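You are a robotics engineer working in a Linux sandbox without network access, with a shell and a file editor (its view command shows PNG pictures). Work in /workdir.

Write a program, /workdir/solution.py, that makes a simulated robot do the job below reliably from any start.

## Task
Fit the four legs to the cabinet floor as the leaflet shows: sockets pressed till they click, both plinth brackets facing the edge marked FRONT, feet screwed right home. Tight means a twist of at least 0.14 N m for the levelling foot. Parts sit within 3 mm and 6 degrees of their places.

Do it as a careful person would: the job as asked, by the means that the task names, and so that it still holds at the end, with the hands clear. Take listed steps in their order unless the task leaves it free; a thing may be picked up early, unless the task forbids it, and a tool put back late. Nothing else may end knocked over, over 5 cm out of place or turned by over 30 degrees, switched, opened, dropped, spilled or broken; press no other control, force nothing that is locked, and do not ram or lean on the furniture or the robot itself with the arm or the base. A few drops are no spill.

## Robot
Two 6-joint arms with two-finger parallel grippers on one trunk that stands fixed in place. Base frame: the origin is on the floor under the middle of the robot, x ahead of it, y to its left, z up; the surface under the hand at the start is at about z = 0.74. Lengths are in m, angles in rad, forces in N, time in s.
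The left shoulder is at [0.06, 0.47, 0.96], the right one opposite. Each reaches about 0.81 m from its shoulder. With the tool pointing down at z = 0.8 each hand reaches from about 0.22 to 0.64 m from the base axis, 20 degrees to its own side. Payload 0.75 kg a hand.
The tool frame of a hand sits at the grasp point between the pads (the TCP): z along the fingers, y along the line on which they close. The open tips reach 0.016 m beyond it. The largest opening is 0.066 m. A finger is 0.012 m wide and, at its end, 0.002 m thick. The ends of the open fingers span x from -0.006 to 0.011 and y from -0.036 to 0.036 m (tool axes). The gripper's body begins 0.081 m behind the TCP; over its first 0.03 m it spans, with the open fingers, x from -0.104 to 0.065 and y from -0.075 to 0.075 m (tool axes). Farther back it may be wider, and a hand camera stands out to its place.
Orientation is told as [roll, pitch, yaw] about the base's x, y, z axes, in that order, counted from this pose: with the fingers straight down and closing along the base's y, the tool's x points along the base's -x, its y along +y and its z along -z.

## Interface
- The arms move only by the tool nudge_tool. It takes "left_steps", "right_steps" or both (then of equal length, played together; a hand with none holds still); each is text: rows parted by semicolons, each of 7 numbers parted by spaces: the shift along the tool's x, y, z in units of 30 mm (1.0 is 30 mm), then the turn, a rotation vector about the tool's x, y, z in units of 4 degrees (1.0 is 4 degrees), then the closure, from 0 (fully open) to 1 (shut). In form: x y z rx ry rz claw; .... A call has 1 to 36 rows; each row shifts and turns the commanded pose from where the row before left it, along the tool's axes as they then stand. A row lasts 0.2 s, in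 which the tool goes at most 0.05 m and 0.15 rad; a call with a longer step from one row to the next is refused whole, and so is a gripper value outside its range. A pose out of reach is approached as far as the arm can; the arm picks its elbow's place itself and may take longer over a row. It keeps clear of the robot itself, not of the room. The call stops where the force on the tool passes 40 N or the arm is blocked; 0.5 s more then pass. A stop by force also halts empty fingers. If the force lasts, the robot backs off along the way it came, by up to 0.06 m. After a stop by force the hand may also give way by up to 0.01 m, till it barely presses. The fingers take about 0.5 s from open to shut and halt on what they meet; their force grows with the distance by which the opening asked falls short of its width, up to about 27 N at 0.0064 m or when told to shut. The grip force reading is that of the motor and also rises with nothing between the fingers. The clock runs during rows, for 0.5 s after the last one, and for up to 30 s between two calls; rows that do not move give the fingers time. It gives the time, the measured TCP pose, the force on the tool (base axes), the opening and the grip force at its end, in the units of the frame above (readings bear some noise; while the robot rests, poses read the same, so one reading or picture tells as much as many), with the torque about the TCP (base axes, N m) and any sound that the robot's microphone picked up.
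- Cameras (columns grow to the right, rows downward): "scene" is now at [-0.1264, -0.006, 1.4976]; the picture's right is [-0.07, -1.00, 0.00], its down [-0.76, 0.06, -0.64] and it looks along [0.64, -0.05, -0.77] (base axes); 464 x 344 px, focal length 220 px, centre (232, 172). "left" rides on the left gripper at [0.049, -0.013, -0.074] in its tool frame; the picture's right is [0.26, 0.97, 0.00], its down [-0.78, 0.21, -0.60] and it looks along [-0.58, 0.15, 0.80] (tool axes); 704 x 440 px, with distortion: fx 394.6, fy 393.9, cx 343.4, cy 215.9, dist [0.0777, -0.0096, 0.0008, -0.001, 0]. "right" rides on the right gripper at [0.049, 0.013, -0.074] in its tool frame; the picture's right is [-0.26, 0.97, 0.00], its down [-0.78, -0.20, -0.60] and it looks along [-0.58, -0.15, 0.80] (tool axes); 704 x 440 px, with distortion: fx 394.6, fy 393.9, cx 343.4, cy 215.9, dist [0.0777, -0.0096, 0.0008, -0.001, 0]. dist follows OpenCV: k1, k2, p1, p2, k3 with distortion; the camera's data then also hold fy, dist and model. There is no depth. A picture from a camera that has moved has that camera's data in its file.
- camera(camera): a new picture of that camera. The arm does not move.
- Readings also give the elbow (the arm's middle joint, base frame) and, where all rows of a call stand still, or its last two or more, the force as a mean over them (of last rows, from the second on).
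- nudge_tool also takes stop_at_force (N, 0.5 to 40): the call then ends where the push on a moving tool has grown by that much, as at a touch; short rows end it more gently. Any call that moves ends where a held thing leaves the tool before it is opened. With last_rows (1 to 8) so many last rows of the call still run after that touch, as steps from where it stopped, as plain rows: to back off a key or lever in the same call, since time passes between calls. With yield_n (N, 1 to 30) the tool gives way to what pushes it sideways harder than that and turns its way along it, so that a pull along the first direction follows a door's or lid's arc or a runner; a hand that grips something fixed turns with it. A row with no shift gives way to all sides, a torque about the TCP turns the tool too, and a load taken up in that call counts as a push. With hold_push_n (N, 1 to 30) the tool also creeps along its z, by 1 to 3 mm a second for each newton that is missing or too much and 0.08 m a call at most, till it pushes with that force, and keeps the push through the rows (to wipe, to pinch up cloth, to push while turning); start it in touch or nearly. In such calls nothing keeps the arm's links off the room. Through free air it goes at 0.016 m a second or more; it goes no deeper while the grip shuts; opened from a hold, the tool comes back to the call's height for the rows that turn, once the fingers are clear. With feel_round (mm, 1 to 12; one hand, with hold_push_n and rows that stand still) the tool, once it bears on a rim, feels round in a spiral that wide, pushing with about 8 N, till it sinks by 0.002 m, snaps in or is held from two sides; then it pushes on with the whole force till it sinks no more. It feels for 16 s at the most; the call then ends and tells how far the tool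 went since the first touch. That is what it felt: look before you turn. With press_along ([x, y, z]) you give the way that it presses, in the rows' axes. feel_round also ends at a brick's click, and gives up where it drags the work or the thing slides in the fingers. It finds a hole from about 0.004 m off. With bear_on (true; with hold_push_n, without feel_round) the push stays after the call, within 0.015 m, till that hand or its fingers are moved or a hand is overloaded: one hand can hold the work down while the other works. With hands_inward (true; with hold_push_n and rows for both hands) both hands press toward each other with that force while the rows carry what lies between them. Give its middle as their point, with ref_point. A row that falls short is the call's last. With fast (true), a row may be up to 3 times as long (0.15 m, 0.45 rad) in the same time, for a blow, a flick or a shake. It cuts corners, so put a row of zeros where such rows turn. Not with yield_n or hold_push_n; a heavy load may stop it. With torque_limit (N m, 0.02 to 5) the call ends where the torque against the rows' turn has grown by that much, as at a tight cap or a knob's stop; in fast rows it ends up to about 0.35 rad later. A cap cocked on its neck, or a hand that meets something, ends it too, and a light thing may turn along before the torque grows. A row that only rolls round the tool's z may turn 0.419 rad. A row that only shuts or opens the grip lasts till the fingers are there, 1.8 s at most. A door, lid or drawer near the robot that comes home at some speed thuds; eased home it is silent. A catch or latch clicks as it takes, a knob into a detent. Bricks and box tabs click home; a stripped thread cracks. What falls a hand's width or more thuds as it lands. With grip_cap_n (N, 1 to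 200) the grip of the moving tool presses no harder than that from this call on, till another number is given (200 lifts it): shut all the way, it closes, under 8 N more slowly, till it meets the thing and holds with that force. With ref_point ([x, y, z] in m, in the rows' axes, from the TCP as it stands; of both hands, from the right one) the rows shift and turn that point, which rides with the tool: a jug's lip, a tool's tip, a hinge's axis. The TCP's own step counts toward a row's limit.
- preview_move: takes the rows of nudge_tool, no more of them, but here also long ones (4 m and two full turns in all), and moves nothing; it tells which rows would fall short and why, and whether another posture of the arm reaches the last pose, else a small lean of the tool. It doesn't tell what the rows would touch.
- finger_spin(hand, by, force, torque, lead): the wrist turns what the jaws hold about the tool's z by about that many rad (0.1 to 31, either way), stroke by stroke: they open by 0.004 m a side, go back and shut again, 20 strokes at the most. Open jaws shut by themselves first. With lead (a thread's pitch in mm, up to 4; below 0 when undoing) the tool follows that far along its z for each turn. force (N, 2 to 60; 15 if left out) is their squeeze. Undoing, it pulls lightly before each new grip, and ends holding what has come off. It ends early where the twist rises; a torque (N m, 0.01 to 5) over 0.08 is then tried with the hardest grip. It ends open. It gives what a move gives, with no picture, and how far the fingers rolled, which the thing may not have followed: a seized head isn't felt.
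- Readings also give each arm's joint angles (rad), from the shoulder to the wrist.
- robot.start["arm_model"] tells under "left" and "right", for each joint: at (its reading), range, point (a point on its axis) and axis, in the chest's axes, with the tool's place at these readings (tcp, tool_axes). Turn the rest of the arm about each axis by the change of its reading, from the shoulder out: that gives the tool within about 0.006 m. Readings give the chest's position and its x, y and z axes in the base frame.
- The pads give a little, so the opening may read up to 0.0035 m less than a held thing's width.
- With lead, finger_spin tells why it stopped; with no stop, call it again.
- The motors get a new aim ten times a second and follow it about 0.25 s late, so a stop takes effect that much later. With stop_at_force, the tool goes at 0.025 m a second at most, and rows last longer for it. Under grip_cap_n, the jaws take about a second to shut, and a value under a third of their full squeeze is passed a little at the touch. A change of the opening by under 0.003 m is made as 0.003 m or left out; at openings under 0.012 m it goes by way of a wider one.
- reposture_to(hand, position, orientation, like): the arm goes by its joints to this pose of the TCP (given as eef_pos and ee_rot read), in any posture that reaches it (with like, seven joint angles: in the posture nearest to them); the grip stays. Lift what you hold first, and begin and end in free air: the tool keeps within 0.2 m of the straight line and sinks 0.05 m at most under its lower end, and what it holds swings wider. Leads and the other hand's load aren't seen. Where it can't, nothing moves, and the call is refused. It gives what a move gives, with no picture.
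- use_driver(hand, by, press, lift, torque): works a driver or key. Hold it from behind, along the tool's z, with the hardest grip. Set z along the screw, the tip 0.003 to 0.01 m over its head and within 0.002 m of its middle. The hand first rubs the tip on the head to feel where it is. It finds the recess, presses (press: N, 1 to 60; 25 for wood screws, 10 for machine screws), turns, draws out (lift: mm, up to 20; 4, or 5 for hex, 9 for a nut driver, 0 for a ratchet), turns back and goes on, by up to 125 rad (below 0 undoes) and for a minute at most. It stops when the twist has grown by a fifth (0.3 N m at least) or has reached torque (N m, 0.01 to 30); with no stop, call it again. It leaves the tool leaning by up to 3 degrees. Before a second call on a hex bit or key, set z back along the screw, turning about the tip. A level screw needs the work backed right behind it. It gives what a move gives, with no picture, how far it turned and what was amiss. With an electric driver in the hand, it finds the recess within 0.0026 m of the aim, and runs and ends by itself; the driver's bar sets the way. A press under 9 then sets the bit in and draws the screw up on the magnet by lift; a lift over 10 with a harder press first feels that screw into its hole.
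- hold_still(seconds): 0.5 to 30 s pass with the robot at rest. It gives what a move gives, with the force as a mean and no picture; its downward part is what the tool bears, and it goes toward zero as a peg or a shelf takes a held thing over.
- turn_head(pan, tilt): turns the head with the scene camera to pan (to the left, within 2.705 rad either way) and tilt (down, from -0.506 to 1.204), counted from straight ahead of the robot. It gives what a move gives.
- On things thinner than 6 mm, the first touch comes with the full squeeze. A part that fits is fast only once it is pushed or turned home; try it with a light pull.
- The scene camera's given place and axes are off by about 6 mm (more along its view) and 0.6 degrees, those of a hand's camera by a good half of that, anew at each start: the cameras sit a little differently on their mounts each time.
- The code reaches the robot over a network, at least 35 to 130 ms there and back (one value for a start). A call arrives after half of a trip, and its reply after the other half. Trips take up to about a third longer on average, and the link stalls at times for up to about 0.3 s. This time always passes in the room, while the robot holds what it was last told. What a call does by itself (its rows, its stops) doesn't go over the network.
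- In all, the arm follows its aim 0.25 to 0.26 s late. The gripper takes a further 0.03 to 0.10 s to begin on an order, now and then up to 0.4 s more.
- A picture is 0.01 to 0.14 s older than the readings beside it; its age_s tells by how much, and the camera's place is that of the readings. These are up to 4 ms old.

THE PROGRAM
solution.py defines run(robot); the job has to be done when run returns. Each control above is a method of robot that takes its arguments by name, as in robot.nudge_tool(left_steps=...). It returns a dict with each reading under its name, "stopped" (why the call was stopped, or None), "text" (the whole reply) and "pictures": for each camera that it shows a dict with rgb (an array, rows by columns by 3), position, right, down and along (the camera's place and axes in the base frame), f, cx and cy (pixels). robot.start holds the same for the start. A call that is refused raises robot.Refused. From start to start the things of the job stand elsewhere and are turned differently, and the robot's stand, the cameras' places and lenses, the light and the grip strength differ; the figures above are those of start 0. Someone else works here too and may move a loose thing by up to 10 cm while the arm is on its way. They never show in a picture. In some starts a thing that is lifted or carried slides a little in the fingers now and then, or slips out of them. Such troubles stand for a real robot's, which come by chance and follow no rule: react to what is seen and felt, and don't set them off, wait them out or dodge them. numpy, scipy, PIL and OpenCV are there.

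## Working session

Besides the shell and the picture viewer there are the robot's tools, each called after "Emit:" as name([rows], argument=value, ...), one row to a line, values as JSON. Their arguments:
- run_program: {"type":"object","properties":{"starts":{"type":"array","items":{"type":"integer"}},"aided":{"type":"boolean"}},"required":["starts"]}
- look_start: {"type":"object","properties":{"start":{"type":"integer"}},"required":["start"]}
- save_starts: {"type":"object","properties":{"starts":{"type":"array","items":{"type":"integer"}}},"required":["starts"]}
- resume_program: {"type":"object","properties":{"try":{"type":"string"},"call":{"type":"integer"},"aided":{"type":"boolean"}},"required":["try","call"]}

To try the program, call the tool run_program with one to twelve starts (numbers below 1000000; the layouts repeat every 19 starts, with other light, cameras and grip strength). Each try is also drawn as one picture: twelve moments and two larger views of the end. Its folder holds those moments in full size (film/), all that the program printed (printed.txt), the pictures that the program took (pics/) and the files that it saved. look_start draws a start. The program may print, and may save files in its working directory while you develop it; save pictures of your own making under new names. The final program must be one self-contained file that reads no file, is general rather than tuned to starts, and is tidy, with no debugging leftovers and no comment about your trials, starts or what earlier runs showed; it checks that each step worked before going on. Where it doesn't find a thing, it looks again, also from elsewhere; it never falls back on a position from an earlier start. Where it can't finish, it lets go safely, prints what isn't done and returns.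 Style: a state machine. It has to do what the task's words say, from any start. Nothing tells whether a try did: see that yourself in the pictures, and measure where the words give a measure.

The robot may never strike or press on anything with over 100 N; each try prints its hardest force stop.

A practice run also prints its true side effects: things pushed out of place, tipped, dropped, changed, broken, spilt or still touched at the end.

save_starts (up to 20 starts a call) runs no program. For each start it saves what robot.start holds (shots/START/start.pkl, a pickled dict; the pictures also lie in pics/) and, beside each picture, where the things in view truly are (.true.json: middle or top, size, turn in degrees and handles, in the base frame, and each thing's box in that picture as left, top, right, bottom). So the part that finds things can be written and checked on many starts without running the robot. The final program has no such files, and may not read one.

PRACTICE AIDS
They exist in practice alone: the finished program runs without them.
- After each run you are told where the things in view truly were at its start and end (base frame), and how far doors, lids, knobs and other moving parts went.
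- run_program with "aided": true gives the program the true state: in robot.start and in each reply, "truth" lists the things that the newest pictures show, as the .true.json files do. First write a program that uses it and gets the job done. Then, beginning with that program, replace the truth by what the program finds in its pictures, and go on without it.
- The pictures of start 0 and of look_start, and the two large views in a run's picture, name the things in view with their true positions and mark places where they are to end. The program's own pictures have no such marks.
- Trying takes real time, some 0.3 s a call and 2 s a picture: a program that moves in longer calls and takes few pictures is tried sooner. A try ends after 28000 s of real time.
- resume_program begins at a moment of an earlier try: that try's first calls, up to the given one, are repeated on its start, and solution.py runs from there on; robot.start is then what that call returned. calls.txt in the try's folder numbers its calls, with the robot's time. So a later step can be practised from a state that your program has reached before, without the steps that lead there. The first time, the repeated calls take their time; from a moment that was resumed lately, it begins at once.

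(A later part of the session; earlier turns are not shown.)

```bash
cd /workdir && cat src/60_bench.py
```

```text
# ----------------------------------------------------------------------------
# What is known of the bench
# ----------------------------------------------------------------------------

TABLE_HEIGHT = 0.74


def find_in_scene(picture, shape, rest, spots, yaws, least):
    """The level pose at which a large shape best fits the head camera's picture, or None."""
    doubt = doubt_of(spread(10, 6, 1, 3))
    fits = [locate(picture, shape, inverse(picture.pose) @ pose, doubt, 300, 1)
            for pose in detect(picture, shape, rest, spots, yaws * DEG, 4, 0.05)]
    best = max(fits, key=lambda fit: fit.support, default=None)
    log("scene", [round(fit.match, 2) for fit in fits], best and xyz(picture.pose @ best.pose))  #dbg
    return levelled(picture.pose @ best.pose, rest[2, 3]) if best and best.match > least else None


def find_floor(picture):
    top = TABLE_HEIGHT + FLOOR_THICK
    labels = picture.spots(cv2.dilate(np.uint8(picture.shows("blue")), np.ones((3, 3))) > 0, top, 0.012)
    return find_in_scene(picture, FLOOR, frame((-np.mean(LABEL_X), 0, top)), labels, np.arange(-90, 90, 5), 0.5)


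def find_leaflet(picture):
    spots = np.mgrid[0.55:0.92:0.015, -0.3:0.3:0.015].reshape(2, -1).T
    return find_in_scene(picture, LEAFLET, frame((0, 0, TABLE_HEIGHT)), spots, np.arange(-24, 25, 4), 0.6)


def find_table_edge(picture, floor):
    """How far ahead the table begins: where the picture darkens most, all the way across, before the floor."""
    xs = np.arange(0.18, floor[0, 3] - FLOOR_HALF[0], 0.002)
    points = np.stack(np.meshgrid(xs, np.arange(-0.5, 0.5, 0.01), TABLE_HEIGHT), -1)[:, :, 0]
    shades = cv2.remap(picture.channel("black")[0], np.float32(picture.project(points)), None, cv2.INTER_LINEAR)
    return xs[2 + np.median(shades[:, 4:] - shades[:, :-4], 0).argmax()]


def distance_to_go(floor, goal):
    """About how far the floor's corners are from where they would be at the goal."""
    return apart(floor, goal) + 0.2 * abs(wrap(yaw_of(goal) - yaw_of(floor)))


class Bench:
    """The floor, the parts that are not in a hand, the rack's pockets and the leaflet."""

    def __init__(self, survey, leaflet, edge):
        self.survey, self.edge = survey, edge
        self.fixtures = [] if leaflet is None else [(LEAFLET, leaflet)]
        self.known, self.pockets = [], []

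    @property
    def floor(self):
        return self.survey.floor

    @property
    def table(self):
        return self.floor[2, 3] - FLOOR_THICK

    @property
    def parts(self):
        return [self.placed(part) for part in self.known]

    def placed(self, part):
        """The part, with its pose brought up to date if it rides on the floor."""
        if part.leg:
            part.pose = self.floor @ raised(part.place, part.proud)
        return part

    def fit_in(self, part, leg, yaw=0.0):
        """Notes that a part has been put into its seat; a foot has its thread still to go."""
        part.leg, part.racked, part.stray, part.proud = leg, False, False, part.kind.thread
        part.place = on_leg(leg, part.kind.seat - part.proud, yaw)
        self.known.append(self.placed(part))

    def loose(self, kind=None):
        return [part for part in self.parts if not part.leg and kind in (None, part.kind)]

    def fitted(self, kind, leg):
        return next((part for part in self.parts if part.kind is kind and part.leg == leg), None)

    def open_legs(self, kind):
        return [leg for leg in kind.legs if not self.fitted(kind, leg)]

    def done(self, kind, leg):
        return any(part.kind is kind and part.leg == leg and part.fast for part in self.known)

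    def missing(self):
        return [kind for kind in KINDS if sum(part.kind is kind for part in self.known) < len(kind.legs)]

    def forget_rack(self):
        self.known, self.pockets = [part for part in self.known if not part.racked], []

    def note_rack(self):
        """Takes the pockets from the parts in them. The tubes' square ends are hidden, but turned like the rows."""
        parts = [part for part in self.parts if part.racked]
        if len(parts) >= len(self.pockets):
            ways = [complex(*(a.pose - b.pose)[:2, 3]) for a in parts for b in parts if a is not b and a.kind is b.kind]
            yaw = np.angle(sum(way ** 4 / abs(way) ** 2 for way in ways)) / 4
            self.pockets = [upright(*part.pose[:2, 3], self.table, yaw) for part in parts]
        for part in parts:
            part.pose = upright(*part.pose[:3, 3], yaw_of(self.pockets[0]))

    def terrain(self, margin=0.006, parts=None, floor=True):
        """The heights of all that is known, or of the fixed things and the given parts."""
        things = [(part.kind.shape, part.pose) for part in (self.parts if parts is None else parts)]
        things += [(POCKET, pocket) for pocket in self.pockets] + self.fixtures + [(FLOOR, self.floor)] * floor
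        return Terrain(self.table, things, margin)

    def terrain_round(self, part):
        return self.terrain(parts=[other for other in self.parts if other is not part])

    def on_floor(self, pose):
        return np.all(np.abs((inverse(self.floor) @ pose)[:2, 3]) < FLOOR_HALF)

    def work_place(self, arms, legs, origin):
        """The place nearest to its origin at which the floor has these legs in easy reach and over
        the table, and to which it can slide without meeting anything."""
        floor, terrain = self.floor, self.terrain(0.008, self.loose(), floor=False)
        rim = np.vstack(FLOOR.points[:4])[::2] + (0.002 - FLOOR_THICK) * UP
        options = np.mgrid[-0.2:0.001:0.01, -0.1:0.101:0.01, -20:21:4].reshape(3, -1).T
        places = np.array([shifted(origin, (x, y, 0)) @ upright(yaw=yaw * DEG) for x, y, yaw in options])
        tools = np.array([places @ on_leg(leg, FOOT.seat + 0.02) @ tool_at((0, 0, 0)) for leg in legs])
        stretch = np.min([np.linalg.norm(arm.wrist(tools), axis=-1) / arm.span for arm in arms], 0).max(0)
        overhang = self.edge - np.min([(places @ on_leg(leg, 0))[:, 0, 3] for leg in FRONT_LEGS], 0)
        blocked = sum(terrain.clearance(floor + share * (places - floor), rim) < 0 for share in np.linspace(0.2, 1, 5))
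        way = np.hypot(*options.T[:2]) + 0.1 * np.abs(options[:, 2] * DEG)
        best = np.argmin(100 * np.maximum(stretch - 0.935, 0) + 60 * np.maximum(overhang, 0) + 3 * blocked + 10 * way)
        log("work place", options[best], round(stretch[best], 3), blocked[best], round(overhang[best], 3))  #dbg
        return places[best]

    # Measuring in the hands' pictures

    def screened(self, picture, target=None):
        """The picture with screens for what may hide the target, or else the floor."""
        middle, radius, margin = (target.middle, 0.12, 0.0) if target else (self.floor[:3, 3], 0.35, 0.002)
        things = [(part.kind.bulk, part.pose) for part in self.parts
                  if part is not target and np.linalg.norm(part.middle - middle) < radius]
        if target and target.racked:
            things.append((POCKET, levelled(target.pose, self.table)))
        return picture.behind(things, margin)

    def clue(self, picture, kind):
        things = [(part.kind.bulk, part.pose) for part in self.parts] + self.fixtures
        return Clue(picture.behind(things, 0.002), kind, self.table, self.edge + 0.005)

    def sight_floor(self, arm, picture):
        found = self.survey.sight(arm, self.screened(picture))
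        picture.pose = arm.pose @ arm.mount
        return found

    def balance(self, arm, picture):
        """Learns how the arm's camera shows the floor's white."""
        points = np.mgrid[-0.08:0.13:0.01, -0.1:0.1:0.01, 0:1].reshape(3, -1).T
        arm.lens.white = np.percentile(picture.colours_at(moved(self.floor, points)), 60, 0)

    def blur(self, picture, point):
        """How poorly a picture would tell where a point of the floor lies, in mm."""
        pose = inverse(picture.pose) @ self.floor
        outline = Outline(self.screened(picture), FLOOR, pose)
        slopes = pose_slopes(picture, pose, outline.points, outline.normals)[1] @ transport(frame(point))[:, [0, 1, 5]]
        doubt = np.linalg.inv(slopes.T @ slopes / 36 ** 2 + 1e3 * np.eye(3))
        return 1e3 * np.sqrt(np.diag(doubt) @ (1, 1, 0.05 ** 2)) + max(70 - len(slopes), 0) / 2

    def examine(self, picture, part, sigma, count=1500):
        """Fits a part near where it is expected; sigma is the spread of its pose. Gives the fit and its pose."""
        if part.kind.round and abs(part.pose[2, 2]) > np.cos(ERECT):
            sigma = np.r_[sigma[:5], 0.1 * DEG]
        level = transport(frame(part.kind.centre, part.pose[:3, :3].T))
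        doubt = level @ doubt_of(sigma) @ level.T
        if part.kind is TUBE and not part.erect:
            doubt[5, 5] += (20 * DEG) ** 2
        expected = inverse(picture.pose) @ part.pose
        fit = locate(self.screened(picture, part), part.kind.shape, expected, doubt, count, 1 + (count > 500))
        return fit, picture.pose @ fit.pose

    def measure(self, picture, part, shift, count):
        """Corrects the pose of a loose part by up to about so many mm; a stray one also in height and lean."""
        fit, seen = self.examine(picture, part, spread(shift, *((2, 3) if part.stray else (0.7, 0.4)), 6), count)
        return fit, seen if part.stray else slid(part.pose, seen)

    def confirm(self, picture, part):
        """Looks for a loose part where it is expected, and corrects its place."""
        fit, pose = self.measure(picture, part, 4 if part.stray else 8, 1500)
        log("confirm", part.kind.name, round(fit.match, 2), int(fit.support), f6(gap(part.pose, pose)))  #dbg
        shot(picture, part.kind.name, [(part.kind.shape, fit.pose)])  #dbg
        if fit.match < (0.45 if part.stray else 0.55) or fit.support < 50:
            return False
        part.pose = pose
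        return True

    def tenon_turn(self, picture, tube):
        """By how much a standing tube's square end is turned from what is believed; zero if that does not show."""
        picture, pose = self.screened(picture, tube), inverse(picture.pose) @ tube.pose
        fits = [refine(picture, TENON, pose @ upright(yaw=yaw * DEG), doubt_of(spread(0.4, 0.4, 0.1, 0.5)), reaches=(3, 2))
                for yaw in range(-45, 45, 3)]
        best = max(fits, key=lambda fit: fit.match * fit.support)
        log("tenon", round(best.match, 2), int(best.support), f6(gap(pose, best.pose)))  #dbg
        shot(picture, "tenon", [(TENON, best.pose)])  #dbg
        return gap(pose, best.pose)[5] if best.match > 0.7 and best.support > 15 else 0.0

    def candidates(self, picture, kind):
        """Parts of a kind that may be in the picture as they are laid out."""
        rest = raised(frame((0, 0, kind.racked)) if kind.racked else kind.rests[0], self.table)
        dense = Clue(picture, kind, self.table, self.edge).dense()
        spots = picture.spots(dense > 1, moved(rest, kind.centre)[2], 0.004, 0.55)
        yaws = [0.0] if kind.round else np.arange(0, 360 / kind.symmetry, 10) * DEG
        poses = detect(picture, kind.shape, rest, spots, yaws, len(kind.legs) + 2)
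        return [Part(kind, pose, racked=bool(kind.racked)) for pose in poses if not self.on_floor(pose)]

    def take_stock(self, picture):
        """Adds the parts that the picture shows, where no better seen one is known."""
        for kind in self.missing():
            settled = [part for part in self.parts if part.leg or part.merit > 0.8]
            for part in self.candidates(picture, kind):
                rivals = [other for other in self.parts if np.linalg.norm((other.middle - part.middle)[:2]) < 0.032]
                if any(other in settled for other in rivals):
                    continue
                known, self.known = self.known, [other for other in self.known if other not in rivals]
                fit, part.pose = self.measure(picture, part, 3, 150)
                part.merit = fit.match * min(fit.support / 100, 1)
                found = fit.match > 0.68 and part.merit > max([0.55] + [other.merit for other in rivals])
                self.known = self.known + [part] if found else known
                if found: log("stock", kind.name, part.racked, round(fit.match, 2), int(fit.support), xyz(part.pose))  #dbg
        self.note_rack()
        shot(picture, "stock", [(part.kind.shape, inverse(picture.pose) @ part.pose) for part in self.parts])  #dbg
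        keep("stock", (plain(picture), self.floor, picture.screens[0][1]))  #dbg

    def find_stray(self, pictures, kind, spot):
        """Adds the part of a kind that lies near a spot, if all the pictures agree on one."""
        keep("stray", ([(plain(p), p.screens[0][1], p.white) for p in pictures], kind.name, spot, snapshot(self)))  #dbg
        clues, ground, finds = [self.clue(picture, kind) for picture in pictures], self.terrain(0, []), []
        for pose in likeliest_poses(clues, spot, ground):
            part, matches = Part(kind, pose, stray=True), []
            for picture in pictures * 2:
                fit, part.pose = self.examine(picture, part, spread(2, 2, 4, 4), 100)
                matches.append(fit.match * min(fit.support / 60, 1))
            filling = np.mean([clue.at(moved(part.pose, kind.edges[0])) for clue in clues])
            part.merit = np.mean(matches[-len(pictures):]) + 0.5 * filling
            finds.append(part)
            part.note = (np.round(matches[-len(pictures):], 2), round(filling, 2), xyz(part.pose))  #dbg
        for part in sorted(finds, key=lambda part: -part.merit)[:3]: log("stray", kind.name, round(part.merit, 2), *part.__dict__.pop("note"))  #dbg
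        part = max(finds, key=lambda part: part.merit)
        for picture in pictures: shot(picture, "stray", [(kind.shape, inverse(picture.pose) @ part.pose)])  #dbg
        if part.merit > 0.75:
            self.adopt(part, ground)
        return part

    def adopt(self, part, ground):
        """Notes a stray part: as put in if it has dropped into an open seat, as resting if it does, or else as it was seen."""
        kind, pose = part.kind, part.kind.normalised(part.pose)
        for leg in self.open_legs(kind):
            off = gap(self.floor @ on_leg(leg, kind.seat - kind.thread), pose)
            if np.hypot(*off[:2]) < 0.003 and off[2] < kind.mouth - 0.5 * kind.lead and kind is not BRACKET:
                return self.fit_in(part, leg, off[5] - wrap(off[5], 2 * np.pi / kind.symmetry))
        for rest in kind.rests:
            resting = slid(raised(rest, ground.under(part.middle)), pose)
            if pose[2, :3] @ rest[2, :3] > np.cos(6 * DEG) and apart(pose, resting) < 0.004:
                pose = resting
        part.pose = pose
        self.known.append(part)
```

```bash
cd /workdir && cat src/65_worker.py
```

```text
# ----------------------------------------------------------------------------
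# The moves and checks that the states of the job share
# ----------------------------------------------------------------------------

# Hand poses for the left arm, mirrored for the right: x, y, z, yaw, tilt.
FLOOR_VIEWS = [(-0.20, 0.11, 0.20, -10, 0), (-0.15, 0.10, 0.13, -35, 0), (-0.12, 0.13, 0.10, -10, 18),
               (-0.15, 0.04, 0.10, 25, 0), (-0.05, 0.14, 0.12, -65, 10)]
STOCK_VIEWS = [(0.27, 0.21, 0.96, 0, 0), (0.27, 0.36, 0.96, 0, 0), (0.45, 0.35, 0.96, 0, 0), (0.45, 0.21, 0.96, 0, 0)]
SIDE_VIEWS = [(-0.075, 0, 0.05, 0, 20), (-0.05, 0.02, 0.06, 0, 10), (-0.09, -0.02, 0.06, 0, 15)]
PARKED = (0.28, 0.36, 0.98, 0, 0)
# The search for a seat: radius in mm, share of the doubt in the part's yaw, push in N.
CIRCLES = [(2, 0, 4), (3.5, 0, 5), (3.5, 0, 7), (5, 0.5, 7), (5, -0.5, 7), (6.5, 1, 7), (6.5, -1, 7)]
EMPTY_HEIGHT = 0.865
MOST_SETBACKS = 40


def view_for(arm, view, origin=np.eye(4)):
    x, y, z, yaw, tilt = view
    return arm.within_reach(origin @ tool_at((x, arm.sign * y, z), arm.sign * yaw * DEG, tilt * DEG), 0.95)


def view_of(arm, spot, yaw):
    """A pose from which the hand's camera has a spot of the table in the middle of its picture."""
    view = tool_at((0, 0, 0.93), yaw - arm.sign * 15 * DEG)
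    middle = arm.sited(arm.lens, view).on_plane(arm.lens.centre, TABLE_HEIGHT + 0.025)[0]
    return arm.within_reach(shifted(view, (*np.clip(spot[:2] - middle[:2], (0.19, -0.48), (0.65, 0.48)), 0)), 0.95)


class Dropped(Exception):
    """The part has left the fingers."""


class Stuck(Exception):
    """The job cannot go on."""


class Worker:
    """arm is the arm at work, part what it works on, and grip the tool's pose in that part's frame.
    While the part is carried, holding is the opening at which the fingers took it."""

    def __init__(self, robot):
        self.robot = robot
        self.arms = [Arm(robot, "left"), Arm(robot, "right")]
        self.bench = self.arm = self.part = self.grip = None
        self.holding = self.last_held = None
        self.setbacks = 0

    def setback(self, what):
        print("Setback:", what)
        log("SETBACK", what)  #dbg
        self.setbacks += 1
        if self.setbacks > MOST_SETBACKS:
            raise Stuck("too many setbacks")

    # Getting about

    def bulk(self):
        """Points on the hand and on what it holds."""
        return np.vstack([HAND, moved(inverse(self.grip), self.part.kind.corners)]) if self.holding else HAND

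    def park(self, arm):
        if arm.claw < 1 and (abs(arm.pose[1, 3]) < 0.3 or arm.pose[2, 3] < 0.93):
            arm.move(*way_over(arm, view_for(arm, PARKED), self.bench.terrain(0.016), HAND, EMPTY_HEIGHT))

    def travel(self, arm, target):
        """Takes an arm over everything to the target, after the other one has made way."""
        self.park(self.arms[arm is self.arms[0]])
        path = [target]
        if apart(arm.pose, target) > 0.03 or np.linalg.norm(gap(arm.pose, target)[3:]) > 10 * DEG:
            path = way_over(arm, target, self.bench.terrain(0.016), self.bulk(), 0 if self.holding else EMPTY_HEIGHT)
        path = chaos(self, arm, path)  #dbg
        arrived = arm.move(*path)
        self.check_hold()
        if not arrived:
            self.setback("the %s arm was stopped on its way" % arm.side)
            arm.move(raised(arm.pose, 0.04))
            self.travel(arm, target)

    # Looking

    def overview(self):
        """A picture of the head camera and the floor's pose in it; the head turns till it is found."""
        for pan, tilt in (None, None), (0, 0.85), (0.25, 0.7), (-0.25, 1.0):
            if pan is not None:
                self.robot.turn_head(pan=pan, tilt=tilt)
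            picture = Picture(self.robot.camera(camera="scene")["pictures"]["scene"])
            floor = find_floor(picture)
            if floor is not None:
                return picture, floor
        raise Stuck("the cabinet floor was not found")

    def track_floor(self, arm, picture):
        """Measures the floor in the arm's picture, and tells whether it was there. If not, it is sought anew."""
        bench = self.bench
        bench.survey.loosen(2, 0.6)
        if bench.sight_floor(arm, picture):
            return True
        self.setback("the floor is not where it was")
        self.travel(arm, view_for(arm, PARKED))
        bench.survey.loosen(15, 3, self.overview()[1])
        for view in FLOOR_VIEWS[:2]:
            self.travel(arm, view_for(arm, view, frame(bench.floor[:3, 3] + 0.04 * UP)))
            bench.sight_floor(arm, self.past_part(arm.look()))
        return False

    def past_part(self, picture):
        """The picture of the arm at work, with a screen for what it holds."""
        if self.holding:
            picture.screens.append((self.part.kind.shape, inverse(self.arm.mount) @ inverse(self.grip), 0.002))
        return picture

    def viewpoint(self, part, behind=0.012):
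        """Where the open hand stands clear above a part that it is to take, and has it in full view."""
        target = part.pose @ self.grip
        rise = moved(part.pose, part.kind.corners)[:, 2].max() + 0.016 - moved(target, HAND)[:, 2].min()
        view = target @ frame((behind, 0, -rise))
        view = self.arm.within_reach(raised(view, target[2, 3] + rise - view[2, 3]))
        return raised(view, max(0.014 - self.bench.terrain().clearance(view, HAND), 0))

    def lookout(self, above, place):
        """A pose near the given one from where the camera can well measure a place on the floor."""
        arm, terrain, rated = self.arm, self.bench.terrain(), []
        for turn in (0, 30, -30, 60, -60, 90, -90):
            turned = frame(above[:3, 3], exp_rot(turn * DEG * UP) @ above[:3, :3])
            back = unit(turned[:3, 0] * (1, 1, 0))
            for behind, aside in np.mgrid[0:0.17:0.04, -0.04:0.05:0.04].reshape(2, -1).T:
                view = arm.within_reach(shifted(turned, behind * back + aside * np.cross(UP, back)), 0.96)
                view = raised(view, max(0.012 - terrain.clearance(view, self.bulk()), 0))
                cost = 10 * apart(view, above) + abs(turn) / 20 + effort(arm, view[None], terrain)[0] / 5
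                if self.holding:
                    cost += 60 * max(self.bench.edge + 0.05 - view[0, 3], 0)
                if cost < min([entry[0] for entry in rated], default=np.inf):
                    cost += self.bench.blur(self.past_part(arm.sited(arm.lens, view)), place[:3, 3])
                    rated.append((cost, view))
        log("lookout", [(round(c, 1), round(apart(v, above), 3)) for c, v in sorted(rated, key=lambda e: e[0])[:1]])  #dbg
        return min(rated, key=lambda entry: entry[0], default=(0, above))[1]

    def measure_grip(self, picture):
        """Finds how the part lies between the fingers; it may have slid along them or swung round their line."""
        arm, kind = self.arm, self.part.kind
        pads = transport(self.grip @ frame(PAD))
        spin = transport(frame(moved(self.grip, PAD)))[:, 5] * (4 if kind is BRACKET else 1) * DEG
        for wider in (1, 3):
            sigma = np.r_[2.5e-3 * wider, 0.7e-3, 2.5e-3 * wider, 1 * DEG, 3 * DEG * wider, 0.5 * DEG]
            doubt = pads @ np.diag(sigma ** 2) @ pads.T + np.outer(spin, spin) * wider
            fit = locate(picture, kind.shape, inverse(arm.mount) @ inverse(self.grip), doubt, 1500 * wider)
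            log("held", kind.name, round(fit.match, 2), int(fit.support), f6(gap(inverse(self.grip), arm.mount @ fit.pose)), arm.opening)  #dbg
            if fit.match > 0.7:
                break
        shot(picture, "held", [(kind.shape, fit.pose)])  #dbg
        if fit.match > 0.5:
            self.grip = inverse(arm.mount @ fit.pose)

    def side_view(self, part):
        """Looks from the front for a part on its leg. Gives the twist by which it is off its place, or None."""
        bench, kind = self.bench, part.kind
        arm, sigma = self.arms[part.leg[1] < 0], spread(1.5, 5, 0.4, 10 if kind is BRACKET else 1)
        for view in SIDE_VIEWS:
            view = view_for(arm, view, bench.floor @ on_leg(part.leg, part.place[2, 3] + kind.centre[2]))
            self.travel(arm, raised(view, max(0.012 - bench.terrain().clearance(view, HAND), 0)))
            picture = arm.look()
            if bench.blur(picture, part.place[:3, 3]) < 10 and not self.track_floor(arm, picture):
                continue
            fit, seen = bench.examine(picture, bench.placed(part), sigma)
            log("side", kind.name, round(fit.match, 2), int(fit.support), f6(gap(bench.floor @ part.place, seen)))  #dbg
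            shot(picture, "side", [(kind.shape, fit.pose)])  #dbg
            if fit.match > 0.55 and fit.support > 40:
                return gap(bench.floor @ part.place, seen)
        return None

    def look_at(self, spot, yaw):
        """A picture of a spot of the table, from the side that the yaw tells, in degrees."""
        arm = self.arms[int(spot[1] < 0)]
        self.travel(arm, view_of(arm, spot, yaw * DEG))
        return arm.look()

    # Taking hold and letting go

    def close_on(self, arm, part, squeeze=FULL_SQUEEZE):
        """Comes down round a part and shuts the fingers; if they do not find it, they open and rise again."""
        target = part.pose @ self.grip
        approach = target @ frame((0, 0, -0.014))
        for _ in range(3):
            arm.move(approach, speed=0.1)
            if apart(arm.pose, approach) < 0.008:
                arm.line_up(target, PAD, (0.005, 0, 0, 0, 0), 0.002)
                break
        log("close_on", f6(gap(target, arm.pose)), round(part.kind.width(self.grip), 4))  #dbg
        if apart(arm.pose, target) < 0.005:
            arm.grip(0, squeeze)
            if -0.006 < arm.opening - part.kind.width(self.grip) < 0.002:
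                return True
        arm.grip(FULL_OPENING)
        arm.move(approach, raised(approach, 0.04), speed=0.1)
        return False

    def take_hold(self, part, arm=None, squeeze=FULL_SQUEEZE):
        """Grips a fitted part as uprightly as an arm can; a foot dead on its axis, for turning."""
        kind, bench = part.kind, self.bench
        grips = np.array([tool_at((0, 0, 0.005), turn * DEG) for turn in ALL_ROUND]) if kind is FOOT else kind.grips
        costs = {one: effort(one, part.pose @ grips, bench.terrain_round(part)) + 2 * kind.misfit(grips)
                 for one in ([arm] if arm else self.arms)}
        self.arm = arm = min(costs, key=lambda one: costs[one].min())
        self.grip = grips[costs[arm].argmin()]
        for _ in range(3 if costs[arm].min() < np.inf else 0):
            self.travel(arm, self.lookout(self.viewpoint(bench.placed(part)), part.place))
            if self.track_floor(arm, arm.look()):
                self.travel(arm, self.viewpoint(bench.placed(part)))
                if self.close_on(arm, part, squeeze):
                    return True
        return False

    def let_go(self, arm):
        self.holding = None
        arm.grip(FULL_OPENING)
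        arm.move(raised(arm.pose, 0.025), speed=0.08)

    def check_hold(self):
        if self.holding:
            if self.arm.opening < self.holding - 0.006:
                raise Dropped
            self.last_held = self.arm.pose[:3, 3]

    # Putting in

    def seek(self, mouth):
        """Brings the part down on the mouth of its seat, and circles it there under a light push till it sinks in."""
        arm, kind, clicks = self.arm, self.part.kind, self.arm.clicks
        tip = moved(inverse(self.grip), (0, 0, kind.corners[:, 2].min()))
        arm.line_up(mouth @ self.grip, tip, [0.011, 0.008, 0.005] + [0.003] * 5, 0.0011)
        self.check_hold()
        arm.anchor(0.75)
        arm.follow(raised(mouth @ self.grip, -0.001))
        depth = 0.0
        for radius, turn, push in CIRCLES:
            ring = ring_points(radius / 1e3, np.arange(8) * np.pi / 4)
            arm.press(*[mouth @ upright(x, y, -0.001 - max(depth, 0), turn * kind.yaw_doubt) @ self.grip
                        for x, y in [(0, 0), *ring, (0, 0)]], push=push)
            self.check_hold()
            depth = mouth[2, 3] + self.grip[2, 3] - arm.pose[2, 3]
            log("height", f6(np.r_[arm.pose[:3, 3] - (mouth @ self.grip)[:3, 3], gap(mouth @ self.grip, arm.pose)[3:]]), arm.force, arm.clicks)  #dbg
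            if depth > min(0.3 * kind.lead, 0.008) or arm.clicks > clicks:
                return True
        return False

    def bear_down(self, target, clicks):
        """Presses harder and harder till a socket clicks, or another part is all the way down."""
        arm, kind = self.arm, self.part.kind
        for push in kind.pushes:
            steady = arm.press(raised(target, max(arm.pose[2, 3] - target[2, 3] - 0.004, 0)), push=push)
            down = arm.pose[2, 3] - target[2, 3] < 0.002
            log("height", f6(np.r_[arm.pose[:3, 3] - target[:3, 3], gap(target, arm.pose)[3:]]), arm.force, arm.clicks)  #dbg
            if not steady or (arm.clicks > clicks if kind is SOCKET else down):
                break
        arm.press(target)
        return down or arm.clicks > clicks
```

```bash
cd /workdir && cat src/70_job.py
```

```text
# ----------------------------------------------------------------------------
# The job, as a state machine: each state is a method that returns the next one
# ----------------------------------------------------------------------------

STROKE, LIGHT_SQUEEZE, TIGHT = 4.1, 8, 0.25
MOST_CHOICES = 90


class Job(Worker):
    """place is the held part's goal in the floor's frame, and leg that goal's leg, if it is a seat.
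    drawn tells whether the floor has been drawn nearer from its origin, and trouble where a part was lost."""

    def __init__(self, robot):
        super().__init__(robot)
        self.origin = self.place = self.leg = None
        self.drawn = False
        self.trouble, self.failed_grips = [], []
        self.choices = self.misses = 0

    def run(self):
        state = self.survey
        state = getattr(self, "first", state)  #dbg
        while state:
            checkpoint(self, state)  #dbg
            try:
                state = state()
            except Dropped:
                state = self.recover
            except (Stuck, self.robot.Refused) as reason:
                print("Stopping:", reason)
                log(traceback.format_exc())  #dbg
                state = None if state == self.withdraw else self.withdraw
        undone = ["%s of the %s %s leg" % (kind.name, "front" if leg[0] < 0 else "back", "left" if leg[1] > 0 else "right")
                  for kind in KINDS for leg in kind.legs if not (self.bench and self.bench.done(kind, leg))]
        print("Not done: " + ", ".join(undone) if undone else "All four legs are fitted.")

    # Finding things

    def survey(self):
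        """Finds the floor with the head camera, then calibrates each arm on it."""
        for arm in self.arms:
            arm.move(view_for(arm, PARKED))
        picture, floor = self.overview()
        self.bench = bench = Bench(Survey(self.arms, floor), find_leaflet(picture), find_table_edge(picture, floor))
        for arm in self.arms:
            mounted, seen = False, 0
            for view in FLOOR_VIEWS:
                arm.move(view_for(arm, view, frame(bench.floor[:3, 3])))
                mounted = mounted or arm.find_mount()
                picture = arm.look()
                seen += bench.sight_floor(arm, picture)
                if view is FLOOR_VIEWS[0]:
                    bench.balance(arm, picture)
            self.park(arm)
            if not mounted or seen < len(FLOOR_VIEWS) - 1:
                self.setback("the %s hand's camera did not find the floor or its fingers" % arm.side)
                return self.survey
        self.origin = bench.floor
        return self.take_stock

    def take_stock(self):
        """Finds the parts where they are laid out."""
        for arm in self.arms:
            for view in STOCK_VIEWS:
                if self.bench.missing():
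                    self.travel(arm, view_for(arm, view))
                    self.bench.take_stock(arm.look())
        return self.search

    def search(self):
        """Looks for missing parts: first where the trouble was, then all over the table. Whatever
        has the colour of one and is not accounted for gets a look from three sides."""
        bench, studied = self.bench, []

        def remoteness(spot):
            return min((np.linalg.norm(spot[:2] - at[:2]) for at in self.trouble), default=0)

        spots = sorted(np.mgrid[bench.edge + 0.05:0.82:0.14, -0.42:0.43:0.14].reshape(2, -1).T, key=remoteness)
        looks = [(spot, yaw) for yaw in (0, 40, -40) for spot in self.trouble]
        for view in looks + [(spot, yaw) for yaw in (0, 30) for spot in spots]:
            if not bench.missing():
                return self.choose
            picture = self.look_at(*view)
            if not self.trouble:
                bench.take_stock(picture)
            for kind in bench.missing():
                for spot in sorted(bench.clue(picture, kind).spots(), key=remoteness):
                    fresh = all(np.linalg.norm(spot - other) > 0.04 for other in studied)
                    if fresh and kind in bench.missing() and np.linalg.norm(spot[:2] - view[0][:2]) < 0.16:
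                        studied.append(spot)
                        bench.find_stray([self.look_at(spot, yaw) for yaw in (-45, 0, 45)], kind, spot)
        raise Stuck("not found: " + ", ".join(kind.name for kind in bench.missing()))

    def recover(self):
        """Opens the hand that has lost its part, and goes looking for that."""
        self.holding = None
        self.trouble = [self.arm.pose[:3, 3], self.last_held]
        self.setback("a %s slipped out" % self.part.kind.name)
        self.arm.grip(FULL_OPENING)
        return self.search

    # Moving parts

    def choose(self):
        """Takes the steps in the leaflet's order, each with the part, hand and grip that come easiest."""
        bench, self.choices = self.bench, self.choices + 1
        if self.choices > MOST_CHOICES:
            raise Stuck("the job makes no headway")
        self.part = next((part for part in bench.parts if part.leg and not part.fast), None)
        if self.part:
            return self.screw_in if self.part.kind is FOOT else self.press_home
        kind = next((kind for kind in KINDS if bench.open_legs(kind)), None)
        if kind is None:
            return self.square_brackets
        if not self.ready_legs(kind):
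            return self.slide_floor
        parts = bench.loose(kind)
        in_the_way = [part for part in parts if part.stray or bench.on_floor(part.pose)]
        routes = self.routes(kind, parts, in_the_way)
        ways = [(*routes.take(part.pose, bench.terrain_round(part), self.failed_grips), part) for part in parts]
        cost, self.arm, self.grip, self.part = min(
            ways, key=lambda way: way[0] + 15 * apart(way[3].pose, bench.floor) - 100 * (way[3] in in_the_way))
        log("chosen", kind.name, self.arm.side, round(cost, 1), xyz(self.part.pose), "tilt", round(np.arccos(-self.grip[2, 2]) / DEG), "tool", round(np.arccos(-(self.part.pose @ self.grip)[2, 2]) / DEG))  #dbg
        if cost == np.inf:
            raise Stuck("no way to take a " + kind.name)
        return self.pick

    def pick(self):
        """Finds the part again from just above it, takes it and lifts it clear."""
        arm, part, bench = self.arm, self.part, self.bench
        if part.kind is TUBE and part.erect and not part.racked:
            self.travel(arm, self.viewpoint(part, behind=0.07))
            picture = arm.look()
            turn = upright(yaw=bench.tenon_turn(picture, part) if bench.confirm(picture, part) else 0)
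            part.pose, self.grip = part.pose @ turn, inverse(turn) @ self.grip
        for _ in range(3):
            expected = part.pose
            self.travel(arm, self.viewpoint(part))
            if not bench.confirm(arm.look(), part):
                return self.lose(part, "a %s is not where it was" % part.kind.name)
            if apart(expected, part.pose) < 0.01:
                break
        if effort(arm, part.pose @ self.grip[None], bench.terrain_round(part))[0] == np.inf:
            self.setback("a %s needs another grip" % part.kind.name)
            return self.choose
        if not self.close_on(arm, part):
            self.failed_grips.append(part.pose @ self.grip)
            return self.lose(part, "the fingers did not get hold of a " + part.kind.name)
        self.grip = nudged(self.grip, gap(part.pose @ self.grip, arm.pose) * (1, 0, 1, 0, 1, 0))
        bench.known.remove(part)
        self.holding, self.last_held, self.place, self.misses = arm.opening, part.middle, None, 0
        arm.move(raised(arm.pose, 0.012 + part.racked * STEM_LENGTH), speed=0.06)
        self.check_hold()
        self.measure_grip(arm.look())
        return self.carry

    def carry(self):
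        """Brings the part over its next place, and from there measures both it and the floor."""
        arm, kind, bench = self.arm, self.part.kind, self.bench
        for _ in range(5):
            if self.place is None or not self.feasible():
                cost, self.place, self.leg = self.routes(kind, [self.part]).put(arm, self.grip, self.misses > 1)
                log("place", round(cost, 1), self.leg, xyz(self.place), "tool", round(np.arccos(-(self.place @ self.grip)[2, 2]) / DEG))  #dbg
                if cost == np.inf:
                    break
            sees_floor = (self.place @ self.grip)[2, 2] < -np.cos(30 * DEG)
            self.travel(arm, self.lookout(self.above_place(), self.place) if sees_floor else self.above_place())
            picture, floor = arm.look(), bench.floor
            self.measure_grip(picture)
            if sees_floor and not self.track_floor(arm, self.past_part(picture)):
                continue
            if apart(floor, bench.floor) < 0.01 and self.feasible():
                self.travel(arm, self.above_place())
                return self.insert if self.leg else self.set_down
        self.setback("a %s cannot be put anywhere as it is held" % kind.name)
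        self.failed_grips.append(self.part.pose @ self.grip)
        return self.put_back

    def put_back(self):
        """Brings the part back over the spot that it was taken from."""
        self.place, self.leg = inverse(self.bench.floor) @ self.part.pose, None
        self.travel(self.arm, raised(self.above_place(), self.part.racked * STEM_LENGTH))
        return self.set_down

    def set_down(self):
        """Stands the part down, for the other hand or for another grip."""
        arm, part, place = self.arm, self.part, self.bench.floor @ self.place
        arm.line_up(place @ self.grip, inverse(self.grip)[:3, 3], (0.010, 0.006, 0.003, 0.003), 0.0025)
        self.check_hold()
        arm.press(raised(place @ self.grip, -0.004))
        log("down", f6(gap(place, arm.pose @ inverse(self.grip))), arm.force)  #dbg
        pose = part.kind.settled(slid(place, arm.pose @ inverse(self.grip)))
        racked = part.racked and apart(place, part.pose) < 0.004
        self.bench.known.append(Part(part.kind, pose, racked, stray=lean_of(place) > 5 * DEG, merit=1.0))
        self.let_go(arm)
        return self.choose

    def slide_floor(self):
        """Slides the floor by its front legs with both hands: nearer for the work on the back legs, then back."""
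        bench, nearer = self.bench, not self.drawn
        goal = bench.work_place(self.arms, LEGS if nearer else FRONT_LEGS, self.origin)
        handles = [bench.fitted(TUBE, leg) or bench.fitted(SOCKET, leg) for leg in FRONT_LEGS]
        if distance_to_go(bench.floor, goal) > 0.015 and all(map(self.take_hold, handles, self.arms)):
            floor = bench.floor
            holds = {arm: inverse(floor) @ arm.pose for arm in self.arms}
            shares = np.linspace(0, 1, int(distance_to_go(floor, goal) / 0.007) + 3)[1:]
            move_together({arm: [raised(blend(floor, goal, share) @ hold, -0.002) for share in shares]
                           for arm, hold in holds.items()})
            bench.survey.loosen(5, 2, blend(*(arm.pose @ inverse(hold) for arm, hold in holds.items()), 0.5))
            log("slid", xyz(goal), xyz(bench.floor))  #dbg
        for arm in self.arms:
            if arm.claw > 0:
                self.let_go(arm)
        self.drawn = nearer and distance_to_go(bench.floor, goal) < 0.025
        if nearer and not self.drawn:
            self.setback("the floor did not come along")
        return self.choose

    # Fitting parts

    def insert(self):
        """Works the part into its seat and presses it home."""
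        arm, part, kind = self.arm, self.part, self.part.kind
        seat, clicks = self.bench.floor @ self.place, arm.clicks
        if not self.seek(raised(seat, kind.lead)):
            self.setback("a %s did not enter its seat" % kind.name)
            arm.follow(raised(seat, kind.lead + 0.02) @ self.grip, speed=0.05)
            self.place, self.misses = None, self.misses + 1
            return self.carry
        target = slid(seat, arm.pose @ inverse(self.grip)) @ self.grip
        arm.follow(target, speed=0.04)
        home = self.bear_down(target, clicks)
        self.bench.fit_in(part, self.leg, yaw_of(self.place))
        self.let_go(arm)
        part.fast = home and kind is not FOOT
        return self.screw_in if kind is FOOT else self.inspect

    def inspect(self):
        """Looks whether the part that was worked on is all the way down in its seat."""
        part, kind = self.part, self.part.kind
        off = self.side_view(part)
        if off is None or off[2] > kind.mouth - 0.3 * kind.lead:
            return self.lose(part, "a %s is not in its seat" % kind.name)
        part.proud = off[2] * (off[2] > 0.003)
        part.fast = part.fast and part.proud == 0
        if not part.fast:
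            self.setback("a %s is not right home" % kind.name)
        return self.choose

    def press_home(self):
        """Takes a part that is not yet home anew, and presses it again."""
        part = self.part
        if self.take_hold(part):
            part.fast = self.bear_down(self.bench.floor @ part.place @ self.grip, self.arm.clicks)
            part.proud = 0.0
            self.let_go(self.arm)
        return self.inspect

    def screw_in(self):
        """Runs a foot down nearly all of its thread, in long strokes with a light grip."""
        foot = self.part
        if not self.take_hold(foot, squeeze=LIGHT_SQUEEZE):
            return self.inspect
        arm, start, room = self.arm, self.grip @ upright(yaw=-STROKE / 2), STROKE / 2
        while True:
            turn = np.clip((foot.proud - 0.001) / THREAD_PITCH * 2 * np.pi, 0, room)
            free = arm.roll(turn, torque_limit=0.15)
            foot.proud -= turn * THREAD_PITCH / (2 * np.pi)
            log("stroke", round(turn, 2), free, f6(gap(self.bench.placed(foot).pose @ start, arm.pose)))  #dbg
            arm.grip(FULL_OPENING)
            if not free or foot.proud < 0.0012:
                return self.tighten
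            arm.centre_on(self.bench.placed(foot).pose @ start)
            arm.grip(0, LIGHT_SQUEEZE)
            room = STROKE

    def tighten(self):
        """Turns the foot on, with the hand centred anew each time, till it has twice withstood the torque."""
        foot, arm, stops = self.part, self.arm, 0
        for _ in range(8):
            arm.centre_on(raised(self.bench.floor @ foot.place @ self.grip, 0.002))
            reply = self.robot.finger_spin(hand=arm.side, by=2, force=15, torque=TIGHT, lead=1e3 * THREAD_PITCH)
            arm.read(reply)
            log("spun", f6(gap(self.bench.floor @ foot.place @ self.grip, arm.pose)))  #dbg
            arm.grip(FULL_OPENING)
            stops = stops + 1 if "twist" in (reply["stopped"] or "") else 0
            if stops == 2:
                break
        foot.fast, foot.proud = stops == 2, 0.0
        self.let_go(arm)
        return self.inspect

    def square_brackets(self):
        """The brackets turn freely on their tubes: two fingertips on the plate set each square to the front."""
        plate = tool_at((BRACKET.corners[:, 0].min(), 0, 0.007), 0, 30 * DEG) @ frame(-FINGERTIP)
        for arm, leg in zip(self.arms, FRONT_LEGS):
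            bracket = self.bench.fitted(BRACKET, leg)
            for tries_left in range(4, -1, -1):
                off = self.side_view(bracket)
                bracket.fast = off is not None and abs(off[5]) < (2 if tries_left > 1 else 4) * DEG
                if bracket.fast or not tries_left:
                    break
                touch, ahead = self.bench.placed(bracket).pose @ plate, self.bench.floor[:3, 0]
                arm.grip(0.034)
                for distance in (0.03, 0.02, 0.014):
                    arm.move(shifted(touch, -distance * ahead))
                arm.follow(shifted(touch, 0.004 * ahead), speed=0.02)
                log("squared", f6(gap(touch, arm.pose)), arm.force)  #dbg
                arm.follow(shifted(touch, -0.02 * ahead), speed=0.04)
                arm.grip(FULL_OPENING)
        return self.withdraw

    def withdraw(self):
        """Puts back what is still held, and takes both hands clear."""
        self.setbacks = 0
        if self.holding:
            self.put_back()
            self.set_down()
        for arm in self.arms:
            if arm.claw > 0:
                self.let_go(arm)
        for arm in self.arms if self.bench else []:
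            self.park(arm)

    # What the states go by

    def ready_legs(self, kind):
        """The open legs to work on as the floor now lies; the front feet go in once it is back in its place."""
        front_ready = not (self.drawn and kind is FOOT)
        return [leg for leg in self.bench.open_legs(kind) if (front_ready if leg in FRONT_LEGS else self.drawn)]

    def routes(self, kind, parts, without=()):
        bench = self.bench
        terrain = bench.terrain(parts=[part for part in bench.parts if part not in without])
        toppled = not all(part.erect for part in parts)
        return Routes(self.arms, terrain, bench.edge, kind, bench.floor, self.ready_legs(kind), toppled)

    def above_place(self):
        return raised(self.bench.floor @ self.place @ self.grip, 0.02 + (self.part.kind.lead if self.leg else 0))

    def feasible(self):
        cost = effort(self.arm, self.bench.floor @ self.place @ self.grip[None], self.bench.terrain())[0]
        return cost + (self.part.kind.misfit(self.grip) if self.leg else 0) < np.inf

    def lose(self, part, why):
        """Gives up what was known of a part that is not as expected, and gives the state that finds it again."""
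        self.setback(why)
        if part.racked:
            self.trouble = []
            self.bench.forget_rack()
            return self.take_stock
        self.trouble = [part.middle]
        self.bench.known.remove(part)
        return self.search


def run(robot):
    robot = Tap(robot)  #dbg
    Job(robot).run()
```

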